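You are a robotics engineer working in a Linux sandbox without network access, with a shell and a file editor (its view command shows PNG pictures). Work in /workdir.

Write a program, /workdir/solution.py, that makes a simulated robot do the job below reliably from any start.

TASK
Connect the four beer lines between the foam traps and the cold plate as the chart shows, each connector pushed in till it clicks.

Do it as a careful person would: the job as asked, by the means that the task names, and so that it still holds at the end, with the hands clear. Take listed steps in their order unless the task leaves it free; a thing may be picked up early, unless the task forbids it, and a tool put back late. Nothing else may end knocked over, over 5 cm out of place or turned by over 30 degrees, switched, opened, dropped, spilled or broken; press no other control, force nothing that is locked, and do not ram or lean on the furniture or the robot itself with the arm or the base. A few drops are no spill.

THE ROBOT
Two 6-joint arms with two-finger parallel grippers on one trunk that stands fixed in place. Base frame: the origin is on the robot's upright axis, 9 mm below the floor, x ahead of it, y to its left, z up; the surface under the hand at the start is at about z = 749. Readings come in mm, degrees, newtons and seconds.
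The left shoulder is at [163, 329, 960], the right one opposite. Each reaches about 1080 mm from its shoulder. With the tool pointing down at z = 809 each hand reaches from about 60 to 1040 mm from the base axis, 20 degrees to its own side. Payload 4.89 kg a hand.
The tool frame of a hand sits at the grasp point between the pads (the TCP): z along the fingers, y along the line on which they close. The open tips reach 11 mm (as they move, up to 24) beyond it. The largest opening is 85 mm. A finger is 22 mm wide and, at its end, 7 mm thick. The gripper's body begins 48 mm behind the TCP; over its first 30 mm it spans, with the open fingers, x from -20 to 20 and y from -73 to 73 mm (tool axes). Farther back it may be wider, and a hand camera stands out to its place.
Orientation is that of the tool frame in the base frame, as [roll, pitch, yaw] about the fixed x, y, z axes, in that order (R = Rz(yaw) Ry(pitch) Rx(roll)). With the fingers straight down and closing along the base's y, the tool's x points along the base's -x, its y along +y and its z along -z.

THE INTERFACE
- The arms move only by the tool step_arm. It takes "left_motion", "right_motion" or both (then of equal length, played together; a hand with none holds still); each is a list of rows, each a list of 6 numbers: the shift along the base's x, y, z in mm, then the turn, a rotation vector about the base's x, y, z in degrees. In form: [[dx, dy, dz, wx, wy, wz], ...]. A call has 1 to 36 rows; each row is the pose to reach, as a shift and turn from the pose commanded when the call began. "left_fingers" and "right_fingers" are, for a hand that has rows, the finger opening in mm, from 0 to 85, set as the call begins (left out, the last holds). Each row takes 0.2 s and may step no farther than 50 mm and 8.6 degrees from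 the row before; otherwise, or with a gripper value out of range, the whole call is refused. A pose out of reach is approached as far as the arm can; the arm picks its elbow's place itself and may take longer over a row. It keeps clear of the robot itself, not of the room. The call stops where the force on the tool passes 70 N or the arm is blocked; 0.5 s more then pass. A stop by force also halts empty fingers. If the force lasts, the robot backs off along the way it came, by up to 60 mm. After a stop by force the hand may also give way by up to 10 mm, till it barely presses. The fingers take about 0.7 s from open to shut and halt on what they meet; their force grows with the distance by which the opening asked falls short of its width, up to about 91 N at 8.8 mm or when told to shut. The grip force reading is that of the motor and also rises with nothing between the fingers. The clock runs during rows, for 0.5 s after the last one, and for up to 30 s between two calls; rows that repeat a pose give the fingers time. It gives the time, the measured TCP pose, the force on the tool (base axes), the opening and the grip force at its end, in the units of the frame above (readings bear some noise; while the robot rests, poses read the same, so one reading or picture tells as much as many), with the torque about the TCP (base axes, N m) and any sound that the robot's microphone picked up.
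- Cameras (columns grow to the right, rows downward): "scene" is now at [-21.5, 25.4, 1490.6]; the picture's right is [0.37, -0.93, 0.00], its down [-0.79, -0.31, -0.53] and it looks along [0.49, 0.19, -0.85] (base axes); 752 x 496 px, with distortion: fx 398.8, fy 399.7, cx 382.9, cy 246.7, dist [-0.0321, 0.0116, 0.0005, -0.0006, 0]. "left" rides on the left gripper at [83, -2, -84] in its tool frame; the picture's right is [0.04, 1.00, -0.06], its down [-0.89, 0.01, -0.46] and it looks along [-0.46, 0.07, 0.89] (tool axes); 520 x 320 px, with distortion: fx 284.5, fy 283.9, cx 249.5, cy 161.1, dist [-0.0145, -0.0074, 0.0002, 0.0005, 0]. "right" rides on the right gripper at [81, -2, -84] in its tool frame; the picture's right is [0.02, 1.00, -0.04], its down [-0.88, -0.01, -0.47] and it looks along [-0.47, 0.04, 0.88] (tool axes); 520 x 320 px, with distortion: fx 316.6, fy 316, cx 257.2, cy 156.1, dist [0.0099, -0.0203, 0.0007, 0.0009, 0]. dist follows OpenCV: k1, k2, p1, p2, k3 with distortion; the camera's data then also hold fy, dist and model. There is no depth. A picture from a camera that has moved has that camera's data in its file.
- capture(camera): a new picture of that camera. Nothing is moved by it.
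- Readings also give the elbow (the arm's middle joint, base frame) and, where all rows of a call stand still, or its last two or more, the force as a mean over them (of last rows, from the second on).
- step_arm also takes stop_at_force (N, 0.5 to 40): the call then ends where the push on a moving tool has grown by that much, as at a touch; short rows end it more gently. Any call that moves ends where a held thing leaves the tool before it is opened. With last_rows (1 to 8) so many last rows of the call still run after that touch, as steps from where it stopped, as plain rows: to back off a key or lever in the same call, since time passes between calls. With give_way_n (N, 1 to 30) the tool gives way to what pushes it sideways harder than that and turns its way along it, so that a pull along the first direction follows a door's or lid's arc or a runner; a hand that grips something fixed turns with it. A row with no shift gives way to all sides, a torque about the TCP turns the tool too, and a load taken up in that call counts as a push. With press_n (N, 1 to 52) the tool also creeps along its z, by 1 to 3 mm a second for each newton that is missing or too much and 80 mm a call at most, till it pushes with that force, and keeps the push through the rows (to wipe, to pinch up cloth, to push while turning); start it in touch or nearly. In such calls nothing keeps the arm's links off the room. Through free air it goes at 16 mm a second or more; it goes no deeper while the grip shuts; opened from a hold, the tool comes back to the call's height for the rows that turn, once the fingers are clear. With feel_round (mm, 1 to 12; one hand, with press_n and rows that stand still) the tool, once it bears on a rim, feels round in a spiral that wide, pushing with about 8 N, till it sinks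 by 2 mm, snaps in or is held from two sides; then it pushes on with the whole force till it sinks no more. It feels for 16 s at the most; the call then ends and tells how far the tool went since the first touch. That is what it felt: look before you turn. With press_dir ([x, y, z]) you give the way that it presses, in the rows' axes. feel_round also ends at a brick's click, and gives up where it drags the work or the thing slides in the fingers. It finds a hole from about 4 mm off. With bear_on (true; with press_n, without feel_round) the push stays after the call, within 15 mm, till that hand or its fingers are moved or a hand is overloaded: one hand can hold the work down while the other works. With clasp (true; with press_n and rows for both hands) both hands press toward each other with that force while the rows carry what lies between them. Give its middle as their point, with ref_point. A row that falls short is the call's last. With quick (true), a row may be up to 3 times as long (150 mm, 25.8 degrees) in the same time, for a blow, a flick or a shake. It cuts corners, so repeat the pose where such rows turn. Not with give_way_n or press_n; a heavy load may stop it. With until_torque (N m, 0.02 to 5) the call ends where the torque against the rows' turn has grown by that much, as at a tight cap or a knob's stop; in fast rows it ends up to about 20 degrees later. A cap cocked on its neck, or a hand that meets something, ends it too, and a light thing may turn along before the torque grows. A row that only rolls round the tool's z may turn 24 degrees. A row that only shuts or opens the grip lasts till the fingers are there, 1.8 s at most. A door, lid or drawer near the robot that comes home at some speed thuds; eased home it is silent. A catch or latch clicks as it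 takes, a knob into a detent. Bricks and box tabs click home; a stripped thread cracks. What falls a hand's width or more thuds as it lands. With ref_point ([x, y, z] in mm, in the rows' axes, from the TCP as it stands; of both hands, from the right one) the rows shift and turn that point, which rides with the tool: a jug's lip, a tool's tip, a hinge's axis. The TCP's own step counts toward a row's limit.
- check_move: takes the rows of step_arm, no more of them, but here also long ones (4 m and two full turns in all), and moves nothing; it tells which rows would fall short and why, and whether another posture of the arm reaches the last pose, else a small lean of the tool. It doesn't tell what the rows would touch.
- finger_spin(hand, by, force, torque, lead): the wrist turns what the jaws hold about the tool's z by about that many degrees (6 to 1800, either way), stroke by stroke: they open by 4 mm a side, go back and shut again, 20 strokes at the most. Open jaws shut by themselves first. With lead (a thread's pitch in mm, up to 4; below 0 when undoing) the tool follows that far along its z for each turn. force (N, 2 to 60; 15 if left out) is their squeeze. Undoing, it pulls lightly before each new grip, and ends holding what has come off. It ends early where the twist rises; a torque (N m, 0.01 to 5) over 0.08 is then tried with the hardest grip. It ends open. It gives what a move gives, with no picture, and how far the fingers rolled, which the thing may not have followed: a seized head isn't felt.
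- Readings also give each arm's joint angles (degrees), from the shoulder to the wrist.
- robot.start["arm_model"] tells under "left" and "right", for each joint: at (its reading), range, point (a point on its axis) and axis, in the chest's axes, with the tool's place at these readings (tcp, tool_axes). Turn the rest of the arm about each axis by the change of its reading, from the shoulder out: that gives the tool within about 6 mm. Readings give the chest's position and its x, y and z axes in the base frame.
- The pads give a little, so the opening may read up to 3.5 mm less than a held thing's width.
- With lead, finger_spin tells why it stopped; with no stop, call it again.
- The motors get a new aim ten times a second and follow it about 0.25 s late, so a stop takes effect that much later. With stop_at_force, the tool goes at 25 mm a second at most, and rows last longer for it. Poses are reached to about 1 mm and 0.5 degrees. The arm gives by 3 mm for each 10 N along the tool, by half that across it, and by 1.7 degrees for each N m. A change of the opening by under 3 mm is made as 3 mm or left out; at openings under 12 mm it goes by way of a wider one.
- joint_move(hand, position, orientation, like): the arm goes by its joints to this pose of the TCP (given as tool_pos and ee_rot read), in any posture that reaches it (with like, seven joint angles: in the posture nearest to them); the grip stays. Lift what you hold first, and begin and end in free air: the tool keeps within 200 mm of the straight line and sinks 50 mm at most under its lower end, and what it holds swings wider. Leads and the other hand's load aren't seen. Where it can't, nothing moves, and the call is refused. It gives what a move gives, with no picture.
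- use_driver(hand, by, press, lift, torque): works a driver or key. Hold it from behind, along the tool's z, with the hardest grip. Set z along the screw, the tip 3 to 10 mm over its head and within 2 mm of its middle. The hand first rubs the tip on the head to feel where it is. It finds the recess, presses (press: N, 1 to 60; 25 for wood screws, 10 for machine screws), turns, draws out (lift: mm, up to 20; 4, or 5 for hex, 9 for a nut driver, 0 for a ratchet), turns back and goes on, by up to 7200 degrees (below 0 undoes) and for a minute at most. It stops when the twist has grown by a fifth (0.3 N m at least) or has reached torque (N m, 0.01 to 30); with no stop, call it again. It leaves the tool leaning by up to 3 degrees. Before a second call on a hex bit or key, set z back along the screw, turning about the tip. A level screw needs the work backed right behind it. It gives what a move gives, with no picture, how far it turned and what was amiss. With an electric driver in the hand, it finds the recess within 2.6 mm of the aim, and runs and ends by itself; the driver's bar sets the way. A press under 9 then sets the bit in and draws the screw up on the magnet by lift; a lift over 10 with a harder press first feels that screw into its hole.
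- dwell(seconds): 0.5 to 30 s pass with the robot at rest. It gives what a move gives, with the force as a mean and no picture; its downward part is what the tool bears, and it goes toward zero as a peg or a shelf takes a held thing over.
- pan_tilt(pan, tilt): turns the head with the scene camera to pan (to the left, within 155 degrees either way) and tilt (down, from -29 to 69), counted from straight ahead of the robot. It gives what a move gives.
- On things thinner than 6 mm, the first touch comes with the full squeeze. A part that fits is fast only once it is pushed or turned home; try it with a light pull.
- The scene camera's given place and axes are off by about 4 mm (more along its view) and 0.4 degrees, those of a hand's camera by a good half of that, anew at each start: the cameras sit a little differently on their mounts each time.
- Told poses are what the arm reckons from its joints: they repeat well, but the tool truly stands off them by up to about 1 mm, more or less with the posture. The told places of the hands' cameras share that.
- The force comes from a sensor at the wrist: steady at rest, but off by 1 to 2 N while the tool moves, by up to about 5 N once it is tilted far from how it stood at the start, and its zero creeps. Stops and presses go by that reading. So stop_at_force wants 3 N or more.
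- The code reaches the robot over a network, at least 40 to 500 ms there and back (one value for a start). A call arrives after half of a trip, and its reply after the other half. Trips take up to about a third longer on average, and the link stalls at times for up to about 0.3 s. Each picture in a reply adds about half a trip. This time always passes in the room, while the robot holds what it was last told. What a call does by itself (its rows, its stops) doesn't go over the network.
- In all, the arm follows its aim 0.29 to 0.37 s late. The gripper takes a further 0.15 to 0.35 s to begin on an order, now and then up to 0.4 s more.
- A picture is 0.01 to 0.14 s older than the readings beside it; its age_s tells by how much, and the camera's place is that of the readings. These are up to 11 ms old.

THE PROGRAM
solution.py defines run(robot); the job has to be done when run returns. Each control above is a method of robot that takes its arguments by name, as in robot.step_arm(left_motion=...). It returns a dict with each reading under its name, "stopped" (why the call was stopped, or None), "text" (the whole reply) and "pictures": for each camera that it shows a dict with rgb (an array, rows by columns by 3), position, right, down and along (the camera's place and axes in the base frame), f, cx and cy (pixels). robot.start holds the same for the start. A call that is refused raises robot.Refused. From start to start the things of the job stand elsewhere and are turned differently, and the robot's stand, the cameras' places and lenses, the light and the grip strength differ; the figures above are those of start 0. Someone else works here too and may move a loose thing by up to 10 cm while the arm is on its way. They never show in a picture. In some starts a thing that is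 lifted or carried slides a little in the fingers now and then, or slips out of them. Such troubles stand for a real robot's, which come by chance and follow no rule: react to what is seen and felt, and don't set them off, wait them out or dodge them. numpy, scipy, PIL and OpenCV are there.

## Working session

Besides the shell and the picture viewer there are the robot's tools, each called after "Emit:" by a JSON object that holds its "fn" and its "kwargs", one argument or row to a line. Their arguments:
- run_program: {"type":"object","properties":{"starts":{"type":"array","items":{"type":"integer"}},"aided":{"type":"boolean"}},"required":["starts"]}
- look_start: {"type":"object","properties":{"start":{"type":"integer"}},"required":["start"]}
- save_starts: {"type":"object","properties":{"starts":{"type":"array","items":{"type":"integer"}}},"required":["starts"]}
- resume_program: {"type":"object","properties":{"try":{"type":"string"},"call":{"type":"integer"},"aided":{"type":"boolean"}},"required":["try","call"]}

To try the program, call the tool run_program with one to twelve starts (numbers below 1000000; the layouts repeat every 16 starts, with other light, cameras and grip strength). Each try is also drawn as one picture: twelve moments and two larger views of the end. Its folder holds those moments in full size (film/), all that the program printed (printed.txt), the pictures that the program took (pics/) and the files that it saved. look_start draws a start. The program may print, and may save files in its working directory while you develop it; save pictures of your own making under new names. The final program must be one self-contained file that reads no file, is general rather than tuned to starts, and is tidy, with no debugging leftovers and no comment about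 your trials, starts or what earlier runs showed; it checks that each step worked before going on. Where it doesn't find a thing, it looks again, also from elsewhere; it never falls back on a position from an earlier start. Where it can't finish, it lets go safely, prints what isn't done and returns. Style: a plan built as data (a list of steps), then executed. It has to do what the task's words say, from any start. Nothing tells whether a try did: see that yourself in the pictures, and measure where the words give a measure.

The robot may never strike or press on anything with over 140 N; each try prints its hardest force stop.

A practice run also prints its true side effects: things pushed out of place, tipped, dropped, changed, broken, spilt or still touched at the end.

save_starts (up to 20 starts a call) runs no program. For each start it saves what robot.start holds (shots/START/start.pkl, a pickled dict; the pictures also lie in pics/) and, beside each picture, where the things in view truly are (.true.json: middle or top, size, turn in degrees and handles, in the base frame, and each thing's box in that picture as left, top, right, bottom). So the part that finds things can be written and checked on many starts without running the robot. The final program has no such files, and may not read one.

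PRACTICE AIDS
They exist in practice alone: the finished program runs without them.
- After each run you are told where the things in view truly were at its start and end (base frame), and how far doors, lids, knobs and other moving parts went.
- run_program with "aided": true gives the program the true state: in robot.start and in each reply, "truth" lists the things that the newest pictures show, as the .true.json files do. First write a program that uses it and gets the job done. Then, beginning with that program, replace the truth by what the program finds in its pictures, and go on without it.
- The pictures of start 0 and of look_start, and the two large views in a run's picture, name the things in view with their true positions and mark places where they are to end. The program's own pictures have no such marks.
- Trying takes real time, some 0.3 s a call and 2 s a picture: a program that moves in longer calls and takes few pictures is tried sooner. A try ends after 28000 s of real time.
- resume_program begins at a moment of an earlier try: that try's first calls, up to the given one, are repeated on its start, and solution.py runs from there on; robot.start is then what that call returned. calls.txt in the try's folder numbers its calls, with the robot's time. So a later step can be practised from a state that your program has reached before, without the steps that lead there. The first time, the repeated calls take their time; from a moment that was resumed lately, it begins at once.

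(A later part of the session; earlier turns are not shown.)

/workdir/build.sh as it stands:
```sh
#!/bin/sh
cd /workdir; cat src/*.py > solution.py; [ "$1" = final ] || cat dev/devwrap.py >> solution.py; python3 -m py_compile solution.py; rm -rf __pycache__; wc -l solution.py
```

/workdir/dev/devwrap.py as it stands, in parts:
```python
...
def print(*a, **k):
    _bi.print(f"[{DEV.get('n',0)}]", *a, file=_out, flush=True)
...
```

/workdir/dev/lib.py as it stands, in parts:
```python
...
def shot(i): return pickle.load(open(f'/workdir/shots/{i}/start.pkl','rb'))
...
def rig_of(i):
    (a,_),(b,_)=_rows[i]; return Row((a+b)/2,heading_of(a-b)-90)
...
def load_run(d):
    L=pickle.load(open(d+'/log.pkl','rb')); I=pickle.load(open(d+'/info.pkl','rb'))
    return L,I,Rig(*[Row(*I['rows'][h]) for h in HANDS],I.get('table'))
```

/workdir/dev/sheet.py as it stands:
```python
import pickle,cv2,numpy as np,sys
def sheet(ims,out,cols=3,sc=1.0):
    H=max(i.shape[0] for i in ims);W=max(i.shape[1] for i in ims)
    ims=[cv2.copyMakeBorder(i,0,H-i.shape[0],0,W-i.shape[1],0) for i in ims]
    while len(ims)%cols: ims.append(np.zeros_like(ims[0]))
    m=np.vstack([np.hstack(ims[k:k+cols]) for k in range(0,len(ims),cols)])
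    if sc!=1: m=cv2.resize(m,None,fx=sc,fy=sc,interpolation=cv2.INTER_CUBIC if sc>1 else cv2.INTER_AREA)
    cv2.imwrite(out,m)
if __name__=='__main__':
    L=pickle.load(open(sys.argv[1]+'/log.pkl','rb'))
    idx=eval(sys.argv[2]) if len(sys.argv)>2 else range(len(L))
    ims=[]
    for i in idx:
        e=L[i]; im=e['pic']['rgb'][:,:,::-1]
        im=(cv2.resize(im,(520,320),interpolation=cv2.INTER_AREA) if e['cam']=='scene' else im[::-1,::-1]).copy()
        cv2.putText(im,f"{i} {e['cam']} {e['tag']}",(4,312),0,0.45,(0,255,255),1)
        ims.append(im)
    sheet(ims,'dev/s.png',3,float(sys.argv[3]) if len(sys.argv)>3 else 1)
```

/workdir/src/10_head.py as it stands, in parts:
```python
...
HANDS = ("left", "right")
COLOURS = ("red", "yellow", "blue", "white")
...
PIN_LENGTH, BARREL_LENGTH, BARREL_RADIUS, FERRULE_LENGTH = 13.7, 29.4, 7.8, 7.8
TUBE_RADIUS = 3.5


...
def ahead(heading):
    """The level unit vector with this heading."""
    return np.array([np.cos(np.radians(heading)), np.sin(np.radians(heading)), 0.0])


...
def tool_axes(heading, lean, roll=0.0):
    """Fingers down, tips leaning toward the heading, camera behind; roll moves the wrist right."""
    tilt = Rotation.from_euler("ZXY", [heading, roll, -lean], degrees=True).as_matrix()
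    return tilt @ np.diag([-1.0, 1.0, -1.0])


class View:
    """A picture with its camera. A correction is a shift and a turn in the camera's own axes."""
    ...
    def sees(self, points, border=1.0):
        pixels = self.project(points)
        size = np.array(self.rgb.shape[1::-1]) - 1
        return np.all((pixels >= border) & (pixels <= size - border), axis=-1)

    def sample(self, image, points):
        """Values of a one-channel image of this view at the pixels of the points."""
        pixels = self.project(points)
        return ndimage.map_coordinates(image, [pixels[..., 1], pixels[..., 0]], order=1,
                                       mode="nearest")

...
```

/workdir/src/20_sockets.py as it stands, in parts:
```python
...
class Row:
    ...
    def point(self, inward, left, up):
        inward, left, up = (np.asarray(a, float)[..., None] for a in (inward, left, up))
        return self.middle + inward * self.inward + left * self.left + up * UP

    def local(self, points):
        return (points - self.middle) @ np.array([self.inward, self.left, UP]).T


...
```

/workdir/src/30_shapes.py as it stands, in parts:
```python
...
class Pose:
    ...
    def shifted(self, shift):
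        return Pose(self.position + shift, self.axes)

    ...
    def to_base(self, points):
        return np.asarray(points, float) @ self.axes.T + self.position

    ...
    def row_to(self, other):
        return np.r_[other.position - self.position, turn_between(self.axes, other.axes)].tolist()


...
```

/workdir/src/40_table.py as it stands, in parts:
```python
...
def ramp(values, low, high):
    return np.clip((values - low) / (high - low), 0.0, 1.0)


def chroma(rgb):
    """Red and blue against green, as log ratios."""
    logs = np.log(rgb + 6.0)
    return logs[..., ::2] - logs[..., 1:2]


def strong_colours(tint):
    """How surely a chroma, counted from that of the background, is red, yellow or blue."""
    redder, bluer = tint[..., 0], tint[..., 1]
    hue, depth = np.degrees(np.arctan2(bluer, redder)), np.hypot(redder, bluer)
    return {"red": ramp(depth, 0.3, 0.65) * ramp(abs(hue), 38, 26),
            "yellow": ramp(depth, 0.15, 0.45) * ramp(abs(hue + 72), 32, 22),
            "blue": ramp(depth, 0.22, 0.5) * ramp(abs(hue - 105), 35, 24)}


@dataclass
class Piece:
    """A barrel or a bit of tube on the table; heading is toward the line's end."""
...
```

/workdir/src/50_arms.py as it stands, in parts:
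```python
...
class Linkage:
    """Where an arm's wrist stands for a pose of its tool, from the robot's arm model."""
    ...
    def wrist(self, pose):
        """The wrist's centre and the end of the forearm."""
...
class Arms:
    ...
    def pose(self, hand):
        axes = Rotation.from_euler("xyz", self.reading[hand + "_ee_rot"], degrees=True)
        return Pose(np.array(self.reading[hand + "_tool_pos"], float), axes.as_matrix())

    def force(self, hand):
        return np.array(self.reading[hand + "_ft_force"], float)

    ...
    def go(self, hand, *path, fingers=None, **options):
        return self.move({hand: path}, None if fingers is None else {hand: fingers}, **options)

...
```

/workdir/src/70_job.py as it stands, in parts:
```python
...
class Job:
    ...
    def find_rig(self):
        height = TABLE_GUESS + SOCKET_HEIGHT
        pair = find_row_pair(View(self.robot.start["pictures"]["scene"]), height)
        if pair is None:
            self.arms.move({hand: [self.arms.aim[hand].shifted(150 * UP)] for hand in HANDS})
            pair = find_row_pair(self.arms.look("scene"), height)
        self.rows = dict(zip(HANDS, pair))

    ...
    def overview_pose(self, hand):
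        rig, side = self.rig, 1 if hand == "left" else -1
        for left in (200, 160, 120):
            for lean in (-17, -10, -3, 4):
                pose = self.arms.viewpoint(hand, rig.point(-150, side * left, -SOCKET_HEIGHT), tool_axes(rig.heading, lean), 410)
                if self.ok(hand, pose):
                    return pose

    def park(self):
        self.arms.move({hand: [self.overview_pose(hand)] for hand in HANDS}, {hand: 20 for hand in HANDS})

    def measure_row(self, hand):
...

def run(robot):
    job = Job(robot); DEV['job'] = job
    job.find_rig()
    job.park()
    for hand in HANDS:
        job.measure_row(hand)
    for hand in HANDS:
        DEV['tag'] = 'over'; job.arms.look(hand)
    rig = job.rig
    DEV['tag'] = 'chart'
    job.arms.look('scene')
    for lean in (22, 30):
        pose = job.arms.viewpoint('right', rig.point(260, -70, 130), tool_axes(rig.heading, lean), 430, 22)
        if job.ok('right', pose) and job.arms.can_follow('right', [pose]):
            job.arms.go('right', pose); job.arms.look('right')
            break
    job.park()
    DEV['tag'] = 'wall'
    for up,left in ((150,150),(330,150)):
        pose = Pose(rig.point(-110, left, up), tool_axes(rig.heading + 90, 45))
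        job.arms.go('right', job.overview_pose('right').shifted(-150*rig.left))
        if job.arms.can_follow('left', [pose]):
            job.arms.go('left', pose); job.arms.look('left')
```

View /workdir/dev/s.png

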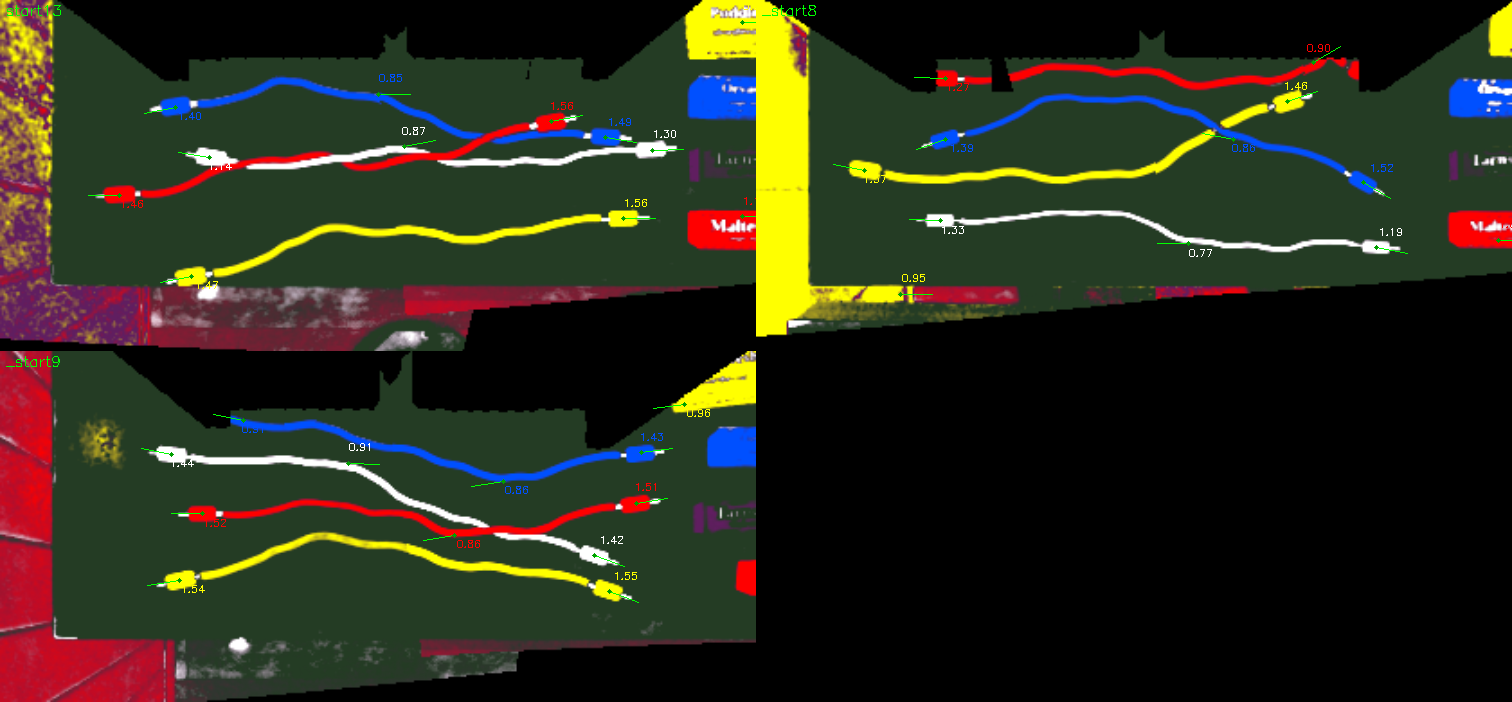

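```bash
cd /workdir && cut -c1-200 runs/005_start0/out.txt | tail -62; python3 - <<'E'
import sys; sys.path.insert(0,'dev')
from lib import *
from lib import _rows
for i in list(range(10))+[26]+list(range(11,16)):
    s=shot(i); f=rig_of(i); chest=np.array(s['chest position']); out=[]
    for h,ys in(('left',(205,55)),('right',(-55,-205))):
        k=Linkage(s['arm_model'][h],chest)
        for y in ys:
            a=Pose(f.point(-60,y,19),tool_axes(f.heading,11)); b=Pose(f.point(-20,y,60),tool_axes(f.heading,11))
            out.append((int(np.hypot(*(k.wrist(a)[0]-k.base)[:2])),int(k.length-np.linalg.norm(k.wrist(b)[1]-k.base))))
        out.append(f.local(k.wrist(a)[1]).round()-[-60,y,0])
    print(i,out)
E
```

```text
go left [466.3 460.9 808.5] at [464.7 460.9 807.9] [-0.2  0.4 -0. ] F [-3.5, -1.7, -2.2] [0.06, 0.02, 0.01] gap 15.7  {'t': 16.1}
go left [467.8 460.9 808.5] at [466.3 460.3 807.8] [-0.3  0.5 -0.1] F [-4.6, -2.5, -1.8] [0.02, 0.09, -0.03] gap 15.7  {'t': 17.0}
go left [469.3 460.9 808.5] at [467.1 460.4 808. ] [-0.2  0.6  0.1] F [-7.7, -1.2, -1.1] [0.04, 0.12, 0.0] gap 15.7  {'t': 17.9}
go left [470.8 460.9 808.5] at [468.4 460.4 807.9] [-0.2  0.7 -0. ] F [-8.7, -1.6, -1.2] [0.03, 0.15, -0.01] gap 15.7  {'t': 18.8}
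go left [472.3 460.9 808.5] at [468.5 460.4 808. ] [-0.2  0.8  0.1] F [-12.4, -1.6, 0.3] [0.0, 0.17, -0.03] gap 15.7  {'t': 19.8}
go left [473.8 460.9 808.5] at [470.7 460.2 807.9] [-0.3  0.7 -0.1] F [-8.1, -2.5, -0.8] [0.04, 0.18, -0.03] gap 15.7  {'t': 20.7}
go left [475.3 460.9 808.5] at [471.  460.2 807.9] [-0.2  0.8  0.1] F [-11.7, -2.3, 0.6] [0.08, 0.19, 0.0] gap 15.7  {'t': 21.6}
go left [476.8 460.9 808.5] at [471.9 460.2 808.1] [-0.   0.9  0.1] F [-15.4, -1.3, 0.2] [0.02, 0.3, 0.02] gap 15.7  {'t': 22.6}
go left [478.3 460.9 808.5] at [472.  460.2 808.2] [-0.   1.   0.1] F [-18.9, -0.8, 1.6] [0.03, 0.3, 0.03] gap 15.7  {'t': 23.5}
go left [479.8 460.9 808.5] at [472.9 460.3 808. ] [-0.   1.2 -0. ] F [-22.5, -2.7, 1.2] [0.04, 0.28, -0.02] gap 15.7  {'t': 24.4}
go left [481.3 460.9 808.5] at [475.  460.2 807.9] [-0.   0.9 -0. ] F [-19.0, -2.2, 2.6] [0.06, 0.19, -0.01] gap 15.7  {'t': 25.4}
go left [482.8 460.9 808.5] at [477.1 460.2 808. ] [-0.  1. -0.] F [-18.6, -2.3, 0.4] [0.09, 0.21, 0.0] gap 15.7  {'t': 26.3, 'heard': 'snap'}
go left [484.3 460.9 808.5] at [477.5 460.2 807.9] [-0.   0.9 -0. ] F [-23.1, -1.5, 0.9] [0.05, 0.21, 0.01] gap 15.7  {'t': 27.2}
go left [485.8 460.9 808.5] at [477.5 460.2 807.9] [-0.  1. -0.] F [-26.3, -2.4, 1.6] [0.06, 0.17, 0.01] gap 15.7  {'t': 28.1}
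go left [487.3 460.9 808.5] at [477.6 460.2 807.9] [-0.   1.   0.1] F [-30.9, -0.3, 2.1] [0.06, 0.13, 0.02] gap 15.7  {'t': 29.1}
go left [488.8 460.9 808.5] at [477.6 460.1 808. ] [0.1 1.1 0.1] F [-38.1, 0.8, 3.3] [0.13, 0.11, 0.04] gap 15.7  {'t': 30.1}
go left [490.3 460.9 808.5] at [477.6 460.1 808. ] [0.1 1.2 0.1] F [-41.7, 0.5, 6.8] [0.08, 0.13, 0.03] gap 15.7  {'t': 31.0}
go left [491.8 460.9 808.5] at [477.7 460.3 808. ] [0.1 1.4 0.2] F [-48.3, 1.2, 7.9] [0.17, 0.13, 0.06] gap 15.7  {'t': 31.9}
[{'name': 'red connector', 'centre': [485.0, 461.0, 789.0], 'size': [16.0, 16.0, 52.0], 'yaw': 52.0, 'tilt': 89, 'foot_top_z': [781.0, 798.0]}, {'name': 'red connector', 'centre': [412.0, 59.0, 757.0]
go left [488.8 460.9 808.5] at [477.7 460.3 808. ] [0.1 1.4 0.2] F [-37.7, 1.4, 5.7] [0.1, 0.28, 0.07] gap 15.7  {'t': 33.0}
go left [485.8 460.9 808.5] at [477.6 460.3 808. ] [0.1 1.2 0.2] F [-27.4, 0.6, 3.9] [0.15, 0.37, 0.1] gap 15.7  {'t': 34.0}
go left [482.8 460.9 808.5] at [477.6 460.4 807.8] [0.1 1.  0. ] F [-16.2, -2.3, 0.0] [0.06, 0.3, 0.01] gap 15.7  {'t': 34.9}
go left [479.8 460.9 808.5] at [477.5 460.4 807.7] [0.1 0.7 0. ] F [-10.2, -1.2, -1.4] [0.07, 0.21, 0.02] gap 15.7  {'t': 35.8}
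go left [476.8 460.9 808.5] at [477.4 460.5 807.5] [-0.   0.2 -0.1] F [0.7, -4.4, -3.5] [0.07, 0.03, -0.04] gap 15.7  {'t': 36.7}
go left [473.8 460.9 808.5] at [477.2 460.4 807.4] [-0.1 -0.2 -0.2] F [11.5, -4.2, -5.4] [0.02, -0.06, -0.07] gap 15.7  {'t': 37.6}
go left [470.8 460.9 808.5] at [477.  460.5 807.2] [-0.1 -0.6 -0.2] F [20.9, -4.5, -6.7] [0.01, -0.16, -0.06] gap 15.7  {'t': 38.6}
go left [467.8 460.9 808.5] at [476.9 460.5 807. ] [-0.1 -1.  -0.3] F [27.5, -5.7, -8.4] [0.01, -0.18, -0.1] gap 15.7  {'t': 39.5}
go left [464.8 460.9 808.5] at [474.5 460.6 806.8] [-0.1 -1.  -0.3] F [30.3, -5.4, -10.8] [0.08, -0.13, -0.1] gap 15.7  {'t': 40.4}
go left [461.8 460.9 808.5] at [461.8 460.6 808.3] [ 0.1 -0.1  0. ] F [0.5, -0.9, -1.1] [0.14, 0.05, 0.03] gap 15.7  {'t': 41.3, 'heard': 'pop'}
--- 2 0
go left [461.8 462.9 808.5] at [474.3 460.3 809. ] [0.  4.3 0. ] F [-3.9, -2.0, 0.1] [0.0, 0.12, -0.01] gap 15.7 stopped in row 1 (le {'t': 49.3, 'the left tool went since the first touch': [10.8, -2.
, tilt: [21.5, 58.2]
stopped in row 1 (left hand): it sank and bears again, or is held from two sides; the commanded pose is now the measured one
[{'name': 'red connector', 'centre': [481.0, 461.0, 790.0], 'size': [16.0, 16.0, 52.0], 'yaw': 29.0, 'tilt': 87, 'foot_top_z': [781.0, 799.0]}, {'name': 'red connector', 'centre': [411.0, 60.0, 757.0]
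go left [461.8 462.9 808.5] at [474.2 460.3 808.9] [0.  4.2 0. ] F [-4.1, -1.7, 0.3] [0.02, 0.06, -0.02] gap 15.7  {'t': 50.4}
go left [446.2 460.3 808.9] at [447.1 460.2 808.7] [ 0.  -0.2  0. ] F [0.4, -0.2, -0.2] [0.05, 0.04, 0.01] gap 15.7  {'t': 53.1}
--- 0 -3
go left [461.8 460.9 805.5] at [473.4 459.9 809.5] [1.1 6.  0.4] F [-1.4, -0.7, 0.0] [0.06, -0.07, 0.04] gap 15.7 stopped in row 1 (le {'t': 62.9, 'the left tool went since the first touch': [8.7, -1.
, tilt: [21.5, 58.2]
stopped in row 1 (left hand): it sank and bears again, or is held from two sides; the commanded pose is now the measured one
[{'name': 'red connector', 'centre': [479.0, 460.0, 790.0], 'size': [16.0, 16.0, 52.0], 'yaw': 7.0, 'tilt': 86, 'foot_top_z': [781.0, 800.0]}, {'name': 'red connector', 'centre': [411.0, 61.0, 757.0],
go left [461.8 460.9 805.5] at [473.4 459.9 809.5] [1.1 6.  0.4] F [-0.6, -0.5, -0.4] [0.05, -0.12, 0.04] gap 15.7  {'t': 64.0}
go left [445.4 459.9 809.5] at [446.3 459.5 809. ] [-0.   0.1 -0. ] F [0.9, -0.1, -0.2] [0.03, 0.11, 0.02] gap 15.7  {'t': 66.7}
--- -3 3
go left [461.8 457.9 811.5] at [472.2 458.9 810.5] [2.1 8.6 1.1] F [-1.8, -0.1, 0.3] [0.04, -0.12, 0.01] gap 15.7 stopped in row 1 (le {'t': 74.2, 'the left tool went since the first touch': [6.7, 0.8
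, tilt: [21.5, 58.2]
stopped in row 1 (left hand): it sank and bears again, or is held from two sides; the commanded pose is now the measured one
[{'name': 'red connector', 'centre': [477.0, 460.0, 791.0], 'size': [16.0, 16.0, 52.0], 'yaw': -4.0, 'tilt': 84, 'foot_top_z': [781.0, 802.0]}, {'name': 'red connector', 'centre': [411.0, 61.0, 757.0]
go left [461.8 457.9 811.5] at [472.2 458.9 810.5] [2.1 8.6 1.1] F [-0.8, -0.2, -0.3] [0.03, -0.1, 0.0] gap 15.7  {'t': 75.3}
go left [444.2 458.9 810.5] at [445.  458.9 810.2] [ 0.   0.  -0.1] F [0.3, 0.0, -0.4] [0.04, 0.02, 0.01] gap 15.7  {'t': 78.0}
--- 0 5
go left [461.8 460.9 813.5] at [472.1 459.1 811.4] [ 1.4 10.5  1.2] F [-2.5, -0.5, 0.7] [0.08, -0.15, 0.01] gap 15.7 stopped in row 1 (le {'t': 86.2, 'the left tool went since the first touch': [5.8, 
, tilt: [21.5, 58.2]
stopped in row 1 (left hand): it sank and bears again, or is held from two sides; the commanded pose is now the measured one
[{'name': 'red connector', 'centre': [476.0, 460.0, 792.0], 'size': [16.0, 16.0, 52.0], 'yaw': 2.0, 'tilt': 82, 'foot_top_z': [781.0, 803.0]}, {'name': 'red connector', 'centre': [411.0, 61.0, 757.0],
go left [461.8 460.9 813.5] at [472.1 459.1 811.4] [ 1.4 10.6  1.2] F [-4.4, -1.3, 0.4] [0.06, -0.19, 0.0] gap 15.7  {'t': 87.3}
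go left [444.1 459.1 811.4] at [444.5 459.5 811.1] [0. 0. 0.] F [0.5, -0.1, 0.0] [0.04, 0.03, 0.03] gap 15.7  {'t': 90.1}
go left [461.8 460.9 808.5] at [469.8 459.4 811.7] [ 1.4 12.2  1.1] F [-33.1, -2.8, 14.6] [-0.07, 0.43, 0.02] gap 15.7  {'t': 94.2}
, tilt: [21.5, 58.2]
go left [461.8 460.9 808.5] at [471.6 459.3 812.2] [ 1.3 12.2  1.1] F [0.0, 0.0, -0.2] [-0.02, -0.03, -0.01] gap 29.7  {'t': 96.4}
go left [461.6 459.3 872.2] at [470.1 461.1 868.8] [ 0.2 -1.7 -0. ] F [-0.1, 0.0, -0.7] [0.03, -0.01, 0.0] gap 29.7  {'t': 97.5}
[{'name': 'red connector', 'centre': [474.0, 458.0, 789.0], 'size': [16.0, 16.0, 52.0], 'yaw': -37.0, 'tilt': 89, 'foot_top_z': [781.0, 798.0]}, {'name': 'red connector', 'centre': [411.0, 62.0, 757.0
0 [(324, 552), (345, 534), array([-149.,  123.,  238.]), (699, 198), (573, 319), array([ -42., -161.,  242.])]
1 [(288, 592), (335, 551), array([-128.,  138.,  238.]), (637, 262), (511, 384), array([ -46., -161.,  242.])]
2 [(717, 162), (729, 151), array([-145.,  127.,  237.]), (783, 108), (680, 208), array([ -75., -158.,  240.])]
3 [(783, 96), (790, 90), array([-148.,  124.,  237.]), (818, 72), (718, 170), array([ -76., -158.,  240.])]
4 [(351, 528), (376, 506), array([-144.,  127.,  238.]), (680, 218), (554, 340), array([ -42., -161.,  242.])]
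5 [(646, 232), (659, 219), array([-145.,  127.,  238.]), (711, 182), (599, 290), array([ -64., -160.,  240.])]
6 [(351, 529), (391, 492), array([-129.,  137.,  238.]), (689, 205), (576, 314), array([ -66., -160.,  240.])]
7 [(346, 537), (357, 527), array([-156.,  117.,  238.]), (752, 145), (632, 261), array([ -50., -161.,  241.])]
8 [(284, 601), (344, 547), array([-114.,  146.,  238.]), (609, 290), (485, 411), array([ -53., -161.,  241.])]
9 [(763, 115), (782, 96), array([-138.,  132.,  238.]), (838, 49), (748, 135), array([ -91., -154.,  239.])]
26 [(421, 461), (433, 449), array([-151.,  121.,  238.]), (694, 206), (566, 331), array([ -36., -161.,  242.])]
11 [(339, 538), (361, 518), array([-147.,  125.,  238.]), (735, 158), (619, 270), array([ -57., -160.,  241.])]
12 [(389, 494), (426, 460), array([-131.,  136.,  238.]), (686, 210), (572, 321), array([ -64., -160.,  240.])]
13 [(828, 53), (793, 87), array([-179.,   90.,  238.]), (805, 96), (674, 225), array([ -21., -159.,  243.])]
14 [(716, 163), (739, 140), array([-134.,  134.,  238.]), (857, 29), (772, 111), array([ -95., -153.,  239.])]
15 [(374, 506), (418, 466), array([-125.,  140.,  238.]), (660, 235), (545, 346), array([ -65., -160.,  240.])]
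```

```bash
cd /workdir && cp src/70_job.py dev/job_old.py && python3 - <<'E'
s=open('/workdir/src/70_job.py').read()
s=s[:s.index('def run(robot)')]+'''
def run(robot):
    job = Job(robot); A = job.arms
    job.find_rig()
    job.park()
    for hand in HANDS:
        job.measure_row(hand)
    R = Rig(*job.rows.values()); f = R.frame
    print('table', R.table)
    A.go('right', job.overview_pose('right').shifted(-150*f.left))
    k = A.linkage['left']
    for z in (26, 60, 110, 160, 250):
        for lean, hd in ((11, 0), (11, 90), (-17, 0)):
            lo, hi = 200, 330
            for _ in range(5):
                mid = (lo+hi)/2
                ax = tool_axes(hd, lean)
                p = Pose(np.r_[(k.base + [mid, 0, 0] + k.hand_length*ax[:, 2])[:2], R.table+z], ax)
                t = robot.check_move(left_motion=[A.aim['left'].row_to(p)])['text']
                if 'short' in t: lo = mid; why = t
                else: hi = mid
            print(z, lean, hd, lo, hi, why[:150] if z == 26 else '')
    ax = tool_axes(f.heading + 90, 11)
    for gap in (16, 22, 30, 36, 16):
        A.go('left', Pose(f.point(-60, 300, 60), ax), Pose(f.point(-60, 300, 34), ax), fingers=gap)
        s = A.go('left', Pose(f.point(-60, 300, 18), ax), stop_at_force=4, step=1.5)
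        print(gap, A.gap('left'), f.local(A.pose('left').position), A.force('left'), s, f.local(k.wrist(A.pose('left'))[1]))
        A.go('left', Pose(f.point(-60, 300, 60), ax))
    ax = tool_axes(f.heading + 90, 70)
    for z in (200, 265, 340):
        A.go('left', Pose(f.point(-20, 330, z), ax))
        s = A.go('left', Pose(f.point(-20, 450, z), ax), stop_at_force=5, step=3)
        print(z, f.local(A.pose('left').to_base([-11, 0, 24.4])), A.force('left'), s)
        A.go('left', Pose(f.point(-20, 330, z), ax))
'''
open('/workdir/src/70_job.py','w').write(s)
E
./build.sh
```

```text
726 solution.py
```

Emit:
{"fn": "run_program", "kwargs": {
  "starts": [3],
  "aided": true
}}

```text
start 3: the program ran to its end; ended at 173 s after 152 calls; force stops 0; side effects: none; picture: runs/010_start3/film.png
truly, at the start (base frame, mm): red beer line middle [752.0, 121.0, 738.0]; red connector middle [833.0, 352.0, 742.0], turned 152.0 degrees; red connector middle [705.0, -114.0, 742.0], turned 158.0 degrees; yellow beer line middle [656.0, 70.0, 738.0]; yellow connector middle [690.0, 307.0, 742.0], turned -1.0 degrees; yellow connector middle [581.0, -162.0, 742.0], turned -32.0 degrees; blue beer line middle [823.0, 65.0, 738.0]; blue connector middle [854.0, 307.0, 742.0], turned 174.0 degrees; blue connector middle [764.0, -173.0, 742.0], turned 161.0 degrees; white beer line middle [686.0, 48.0, 738.0]; white connector middle [749.0, 282.0, 742.0], turned 162.0 degrees; white connector middle [649.0, -191.0, 742.0], turned 0.0 degrees; whisky box middle [639.0, -309.0, 752.0], turned -103.0 degrees; whisky box middle [561.0, -293.0, 752.0], turned -107.0 degrees; whisky box middle [707.0, -327.0, 752.0], turned -106.0 degrees; shortbread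 box middle [784.0, -348.0, 754.0], turned -103.0 degrees
truly, at the end (base frame, mm): red beer line middle [752.0, 121.0, 738.0]; red connector middle [833.0, 352.0, 742.0], turned 152.0 degrees; red connector middle [705.0, -114.0, 742.0], turned 158.0 degrees; yellow beer line middle [656.0, 70.0, 738.0]; yellow connector middle [690.0, 307.0, 742.0], turned -1.0 degrees; yellow connector middle [581.0, -162.0, 742.0], turned -32.0 degrees; blue beer line middle [823.0, 65.0, 738.0]; blue connector middle [854.0, 307.0, 742.0], turned 173.0 degrees; blue connector middle [764.0, -174.0, 742.0], turned 160.0 degrees; white beer line middle [686.0, 48.0, 738.0]; white connector middle [749.0, 282.0, 742.0], turned 162.0 degrees; white connector middle [649.0, -191.0, 742.0], turned 0.0 degrees; whisky box middle [639.0, -309.0, 752.0], turned -103.0 degrees; whisky box middle [707.0, -327.0, 752.0], turned -106.0 degrees; whisky box middle [561.0, -293.0, 752.0], turned -107.0 degrees; shortbread box middle [784.0, -348.0, 754.0], turned -103.0 degrees
```

```bash
cd /workdir && cut -c1-260 runs/010_start3/out.txt | tail -27
```

```text
[44] right 20 Row(middle=array([825.6, -95. , 772.3]), heading=np.float64(-14.846260517916416), pitch=np.float64(48.42010107440384), score=0.0) [-0.1 -1.3  1.6 -0.1  0.  -0. ] 0.08
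[47] right 24 Row(middle=array([825.9, -95.1, 772.1]), heading=np.float64(-14.790095119236163), pitch=np.float64(48.50646385924109), score=0.0) [ 0.2 -1.3  1.3 -0.2 -0.  -0.1] 0.11
[50] right 28 Row(middle=array([825.9, -95. , 772.2]), heading=np.float64(-14.791947308843845), pitch=np.float64(48.5172352028995), score=0.0) [ 0.1 -2.2  1.3 -0.3 -0.  -0.1] 0.1
[51] table 733.3742833301585
[57] 26 11 0 277.1875 281.25 left hand would fall short: row 1 (row 1: the arm would meet the robot's body; short by 6.0 mm and 0.0 degrees; no clear posture reaches the last pose
[62] 26 11 90 273.125 277.1875 left hand would fall short: row 1 (row 1: the arm would meet the robot's body; short by 8.0 mm and 2.0 degrees; no clear posture reaches the last pose
[67] 26 -17 0 269.0625 273.125 left hand would fall short: row 1 (row 1: the arm would meet the robot's body; short by 4.0 mm and 0.0 degrees; no clear posture reaches the last pose
[72] 60 11 0 269.0625 273.125 
[77] 60 11 90 265.0 269.0625 
[82] 60 -17 0 252.8125 256.875 
[87] 110 11 0 244.6875 248.75 
[92] 110 11 90 240.625 244.6875 
[97] 110 -17 0 220.3125 224.375 
[102] 160 11 0 200 204.0625 
[107] 160 11 90 200 204.0625 
[112] 160 -17 0 220.3125 224.375 
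[117] 250 11 0 208.125 212.1875 
[122] 250 11 90 204.0625 208.125 
[127] 250 -17 0 204.0625 208.125 
[129] 16 16.6 [-64.  284.1  90.1] [-0.2  0.3  0.4] stopped in row 13 (left hand): the force on the tool changed by as much as was asked; the commanded pose now lies on the row's line, as far along as the tool got [-195.6  341.1  322.9]
[132] 22 22.3 [-55.5 269.   76.4] [-0.4 -0.2 -0.1] stopped in row 18 (left hand): the arm was blocked (forearm on something outside); the commanded pose is now the measured one [-187.3  324.3  307. ]
[136] 30 30.2 [-55.1 267.2  41.7] [ 0.4 -0.3 -0.1] stopped in row 9 (left hand): the arm was blocked (forearm on something outside); the commanded pose is now the measured one [-185.5  321.2  272.3]
[139] 36 36.4 [-56.5 267.2  41.6] [-0.3 -0.3 -0.3] stopped in row 15 (left hand): the arm was blocked (forearm on something outside); the commanded pose is now the measured one [-184.   321.2  273.4]
[142] 16 16.6 [-56.4 267.7  41.1] [ 0.  -0.3  0.3] stopped in row 15 (left hand): the arm was blocked (forearm on something outside); the commanded pose is now the measured one [-184.8  321.6  272.5]
[145] 200 [-21.1 410.9 198. ] [-0.7 -4.3  0.7] stopped in row 21 (left hand): the force on the tool changed by as much as was asked; the commanded pose now lies on the row's line, as far along as the tool got
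[148] 265 [-20.3 390.7 265.6] [ 0.  -4.6  0.5] stopped in row 6 (left hand): the force on the tool changed by as much as was asked; the commanded pose now lies on the row's line, as far along as the tool got
[151] 340 [-19.7 410.7 340. ] [-0.3 -4.7  0.9] stopped in row 12 (left hand): the force on the tool changed by as much as was asked; the commanded pose now lies on the row's line, as far along as the tool got
```

```bash
cd /workdir && python3 - <<'E'
import pickle
for d in ('003','004','005'):
    L=pickle.load(open(f'runs/{d}_start0/log.pkl','rb'))
    print(d,[(i,e['cam'],e['tag']) for i,e in enumerate(L)])
E
python3 dev/sheet.py runs/004_start0 "range(min(9,len(L)))"
```

```text
003 [(0, 'left', ''), (1, 'left', ''), (2, 'left', ''), (3, 'left', ''), (4, 'left', ''), (5, 'left', ''), (6, 'right', ''), (7, 'scene', ''), (8, 'right', ''), (9, 'right', ''), (10, 'right', '')]
004 [(0, 'left', ''), (1, 'left', ''), (2, 'left', ''), (3, 'left', ''), (4, 'left', ''), (5, 'left', ''), (6, 'scene', ''), (7, 'left', ''), (8, 'left', ''), (9, 'left', ''), (10, 'left', ''), (11, 'left', ''), (12, 'left', ''), (13, 'left', ''), (14, 'left', '')]
005 [(0, 'left', ''), (1, 'left', ''), (2, 'left', ''), (3, 'left', ''), (4, 'left', ''), (5, 'left', ''), (6, 'left', '')]
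```

View /workdir/dev/s.png

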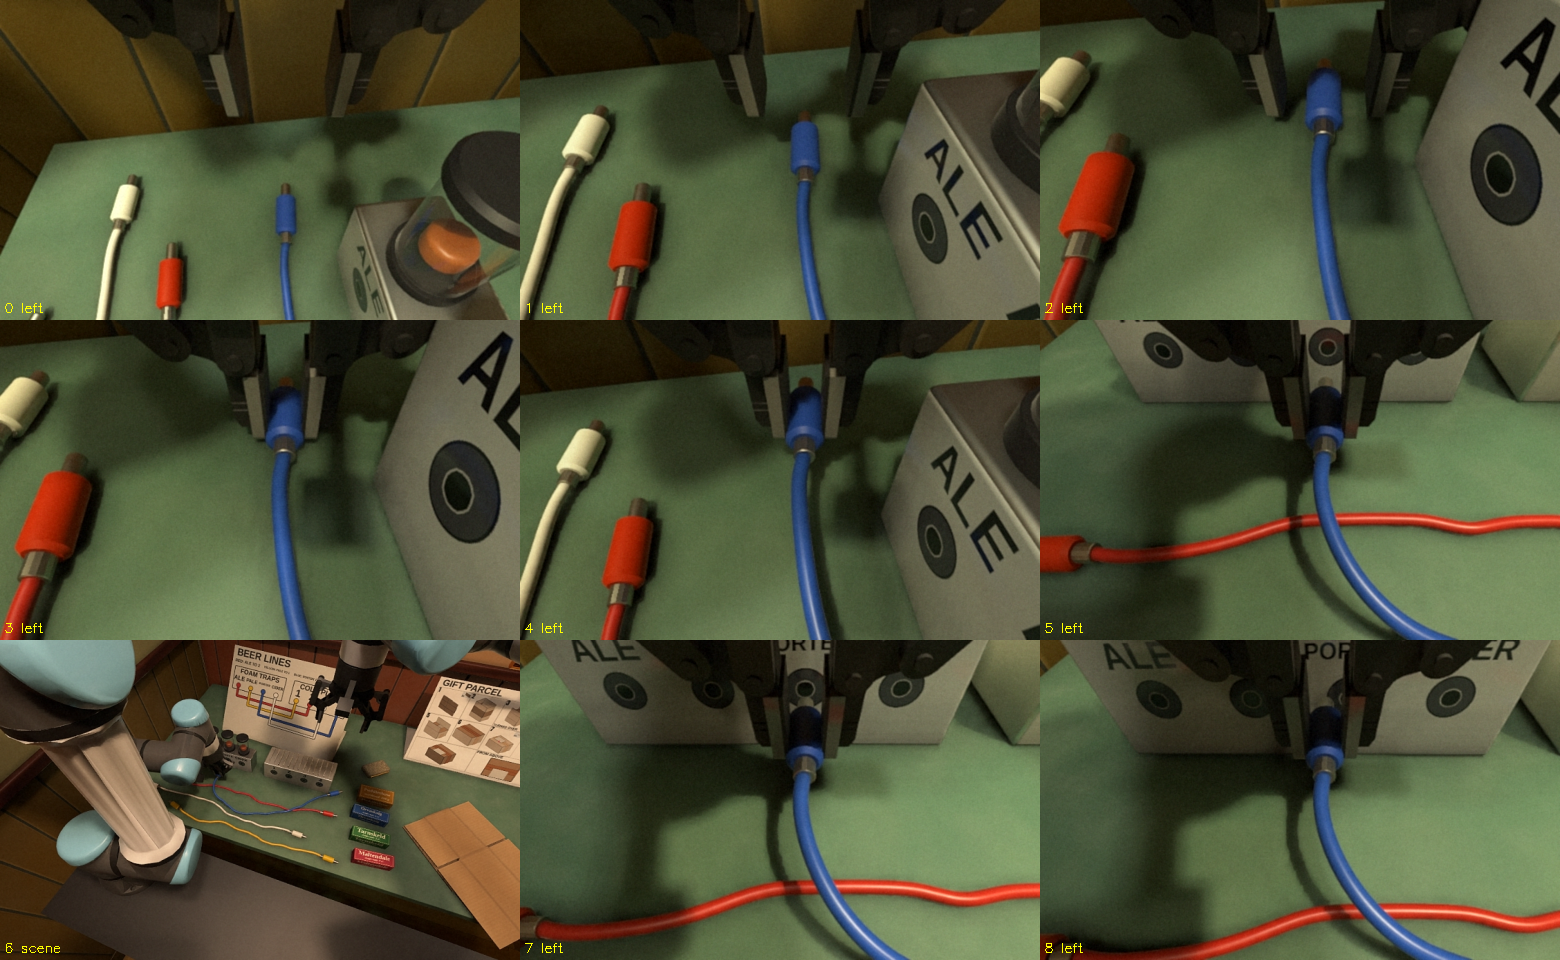

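```bash
cd /workdir && cat > src/45_chart.py <<'E'
# --------------------------------------------------------------------------------------- chart

CHART_CELL = 1.5
CHART_SLOTS = np.array([0, 1, 2, 3, 4.55, 5.55, 6.55, 7.55])


def chart_picture(view, frame):
    """The view, redrawn on an upright plane behind the blocks."""
    left, up = np.meshgrid(np.arange(270, -370, -CHART_CELL), np.arange(340, 0, -CHART_CELL))
    points = frame.point(CHART_SETBACK, left, up)
    rgb = np.dstack([view.sample(view.rgb[..., k], points) for k in range(3)])
    return rgb * view.sees(points)[..., None]


def line_tops(paint, paper):
    """Where a drawn line comes up from below and ends in a dot, the best first."""
    y, x = np.mgrid[-20:21, -20:21] * CHART_CELL
    distance = np.hypot(x, y)
    ring = (distance > 12) & (distance < 18) & (y < 6)
    parts = [(paint, distance < 7), (paint, (abs(x) < 3) & (y > 8) & (y < 24)),
             (paper, ring & (x < -8)), (paper, ring & (x > 8)),
             (1 - paint, ring & (abs(x) < 4))]
    score = np.prod([cv2.filter2D(image, -1, mask / mask.sum()) for image, mask in parts], axis=0)
    peaks = (score == ndimage.maximum_filter(score, 21)) & (score > 0.2)
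    return np.argwhere(peaks)[np.argsort(-score[peaks])[:3], ::-1].astype(float)


def outline_depth(light, spot):
    """How clearly a pale dot with a dark outline is drawn near a spot."""
    spokes = np.array([ahead(angle)[:2] for angle in range(150, 391, 20)])
    radii = np.arange(6, 12, 0.5) / CHART_CELL
    depths = []
    for shift in itertools.product(range(-3, 4), repeat=2):
        centre = spot + shift
        inside, rim = (ndimage.map_coordinates(light, p.T[::-1], order=1, mode="nearest")
                       for p in (centre + 1.5 * spokes, centre + spokes[:, None] * radii[:, None]))
        depths.append(inside.min() - np.quantile(rim.min(0), 0.8))
    return max(depths)


def read_chart(view, frame):
    """For each colour, its foam trap and its cold plate socket (from the left), or None."""
    rgb = chart_picture(view, frame)
    smooth = cv2.GaussianBlur(rgb, (0, 0), 1.0)
    middle = smooth[60:170, 110:320].reshape(-1, 3)
    paper_rgb = np.median(middle[middle[:, 2] >= np.quantile(middle[:, 2], 0.6)], axis=0)
    tint = chroma(smooth) - chroma(paper_rgb)
    paper = ramp(np.linalg.norm(tint, axis=2), 0.4, 0.15) * (smooth[..., 1] > 0.3 * paper_rgb[1])
    tops = {colour: line_tops(paint, paper) for colour, paint in strong_colours(tint, 12).items()}
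    light, best, best_depth = np.log(rgb.mean(2) + 6.0), None, 0.04
    for pairs in itertools.product(*(itertools.combinations(t, 2) for t in tops.values())):
        dots = sorted((*dot, colour) for colour, pair in zip(tops, pairs) for dot in pair)
        places, colours = np.array([dot[:2] for dot in dots]), [dot[2] for dot in dots]
        if len(set(colours[:3])) < 3:
            continue
        for white in itertools.product(range(4), range(4, 8)):
            slots = [k for k in range(8) if k not in white]
            powers = np.vander(CHART_SLOTS - CHART_SLOTS.mean(), 3)
            terms = np.linalg.lstsq(powers[slots], places, rcond=None)[0]
            row, (bend, pitch, _) = powers @ terms, np.linalg.norm(terms, axis=1)
            if np.abs(row[slots] - places).max() > 0.11 * pitch or bend > 0.05 * pitch:
                continue
            depth = min(outline_depth(light, row[k]) for k in white)
            if depth > best_depth:
                names = dict(zip(slots, colours))
                best_depth, best = depth, {
                    colour: [k % 4 for k in range(8) if names.get(k, "white") == colour]
                    for colour in COLOURS}
    return best


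E
python3 - <<'E'
s=open('/workdir/src/40_table.py').read()
a=s.index('def strong_colours'); b=s.index('@dataclass\nclass Piece')
s=s[:a]+'''def strong_colours(tint, slack=0.0):
    """How surely a chroma, counted from that of the background, is red, yellow or blue."""
    redder, bluer = tint[..., 0], tint[..., 1]
    hue, depth = np.degrees(np.arctan2(bluer, redder)), np.hypot(redder, bluer)
    return {"red": ramp(depth, 0.3, 0.65) * ramp(abs(hue) - slack, 38, 26),
            "yellow": ramp(depth, 0.15, 0.45) * ramp(abs(hue + 72) - slack, 32, 22),
            "blue": ramp(depth, 0.22, 0.5) * ramp(abs(hue - 105) - slack, 35, 24)}


'''+s[b:]
open('/workdir/src/40_table.py','w').write(s)
s=open('/workdir/src/10_head.py').read()
s=s.replace('TUBE_RADIUS = 3.5\n','TUBE_RADIUS, TUBE_LENGTH = 3.5, 440.0\nCHART_SETBACK = 260.0\n')
open('/workdir/src/10_head.py','w').write(s)
E
cat > dev/t_chart.py <<'E'
from lib import *
ims=[]; good={'red':[0,1],'yellow':[1,0],'blue':[2,3],'white':[3,2]}
for d in sys.argv[1:]:
    L,I,rig=load_run(d)
    for e in L:
        if e['kind']=='chart' or 'chart' in ''.join(e['stack']):
            v=View(e['pic'],e['corr']); r=read_chart(v,rig.frame); print(d,e['cam'],'ok' if r==good else r)
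            if r!=good: ims.append(chart_picture(v,rig.frame).astype('u1')[...,::-1].copy())
if ims: sheet(ims[:12],'dev/s.png',3)
E
python3 dev/t_chart.py runs/009*
```

```text
runs/009_start13 scene None
runs/009_start13 right None
runs/009_start8 scene None
runs/009_start8 right ok
runs/009_start9 scene None
```

View /workdir/dev/s.png

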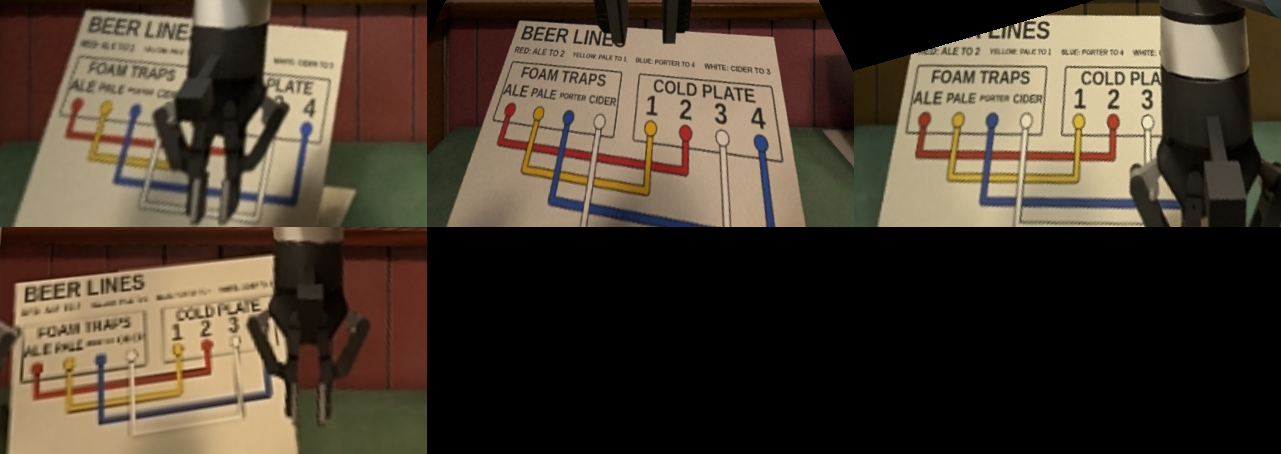

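```bash
cd /workdir && cat > dev/z.py <<'E'
from lib import *
L,I,rig=load_run('runs/009_start13')
e=[e for e in L if e['kind']=='chart'][1]; v=View(e['pic'],e['corr'])
rgb=chart_picture(v,rig.frame); smooth = cv2.GaussianBlur(rgb, (0, 0), 1.0)
middle = smooth[60:170, 110:320].reshape(-1, 3)
paper_rgb = np.median(middle[middle[:, 2] >= np.quantile(middle[:, 2], 0.6)], axis=0)
tint = chroma(smooth) - chroma(paper_rgb)
paper = ramp(np.linalg.norm(tint, axis=2), 0.4, 0.15) * (smooth[..., 1] > 0.3 * paper_rgb[1])
P=strong_colours(tint,12)
for c,p in P.items(): print(c,line_tops(p,paper))
sheet([(np.dstack([p]*3)*255).astype('u1') for p in [paper,*P.values()]],'dev/s.png',2,1.5)
E
python3 dev/z.py
```

```text
red [[258. 132.]
 [258. 131.]
 [ 80. 109.]]
yellow [[223. 126.]
 [222. 127.]
 [223. 127.]]
blue [[334. 142.]
 [140. 117.]
 [124. 188.]]
```

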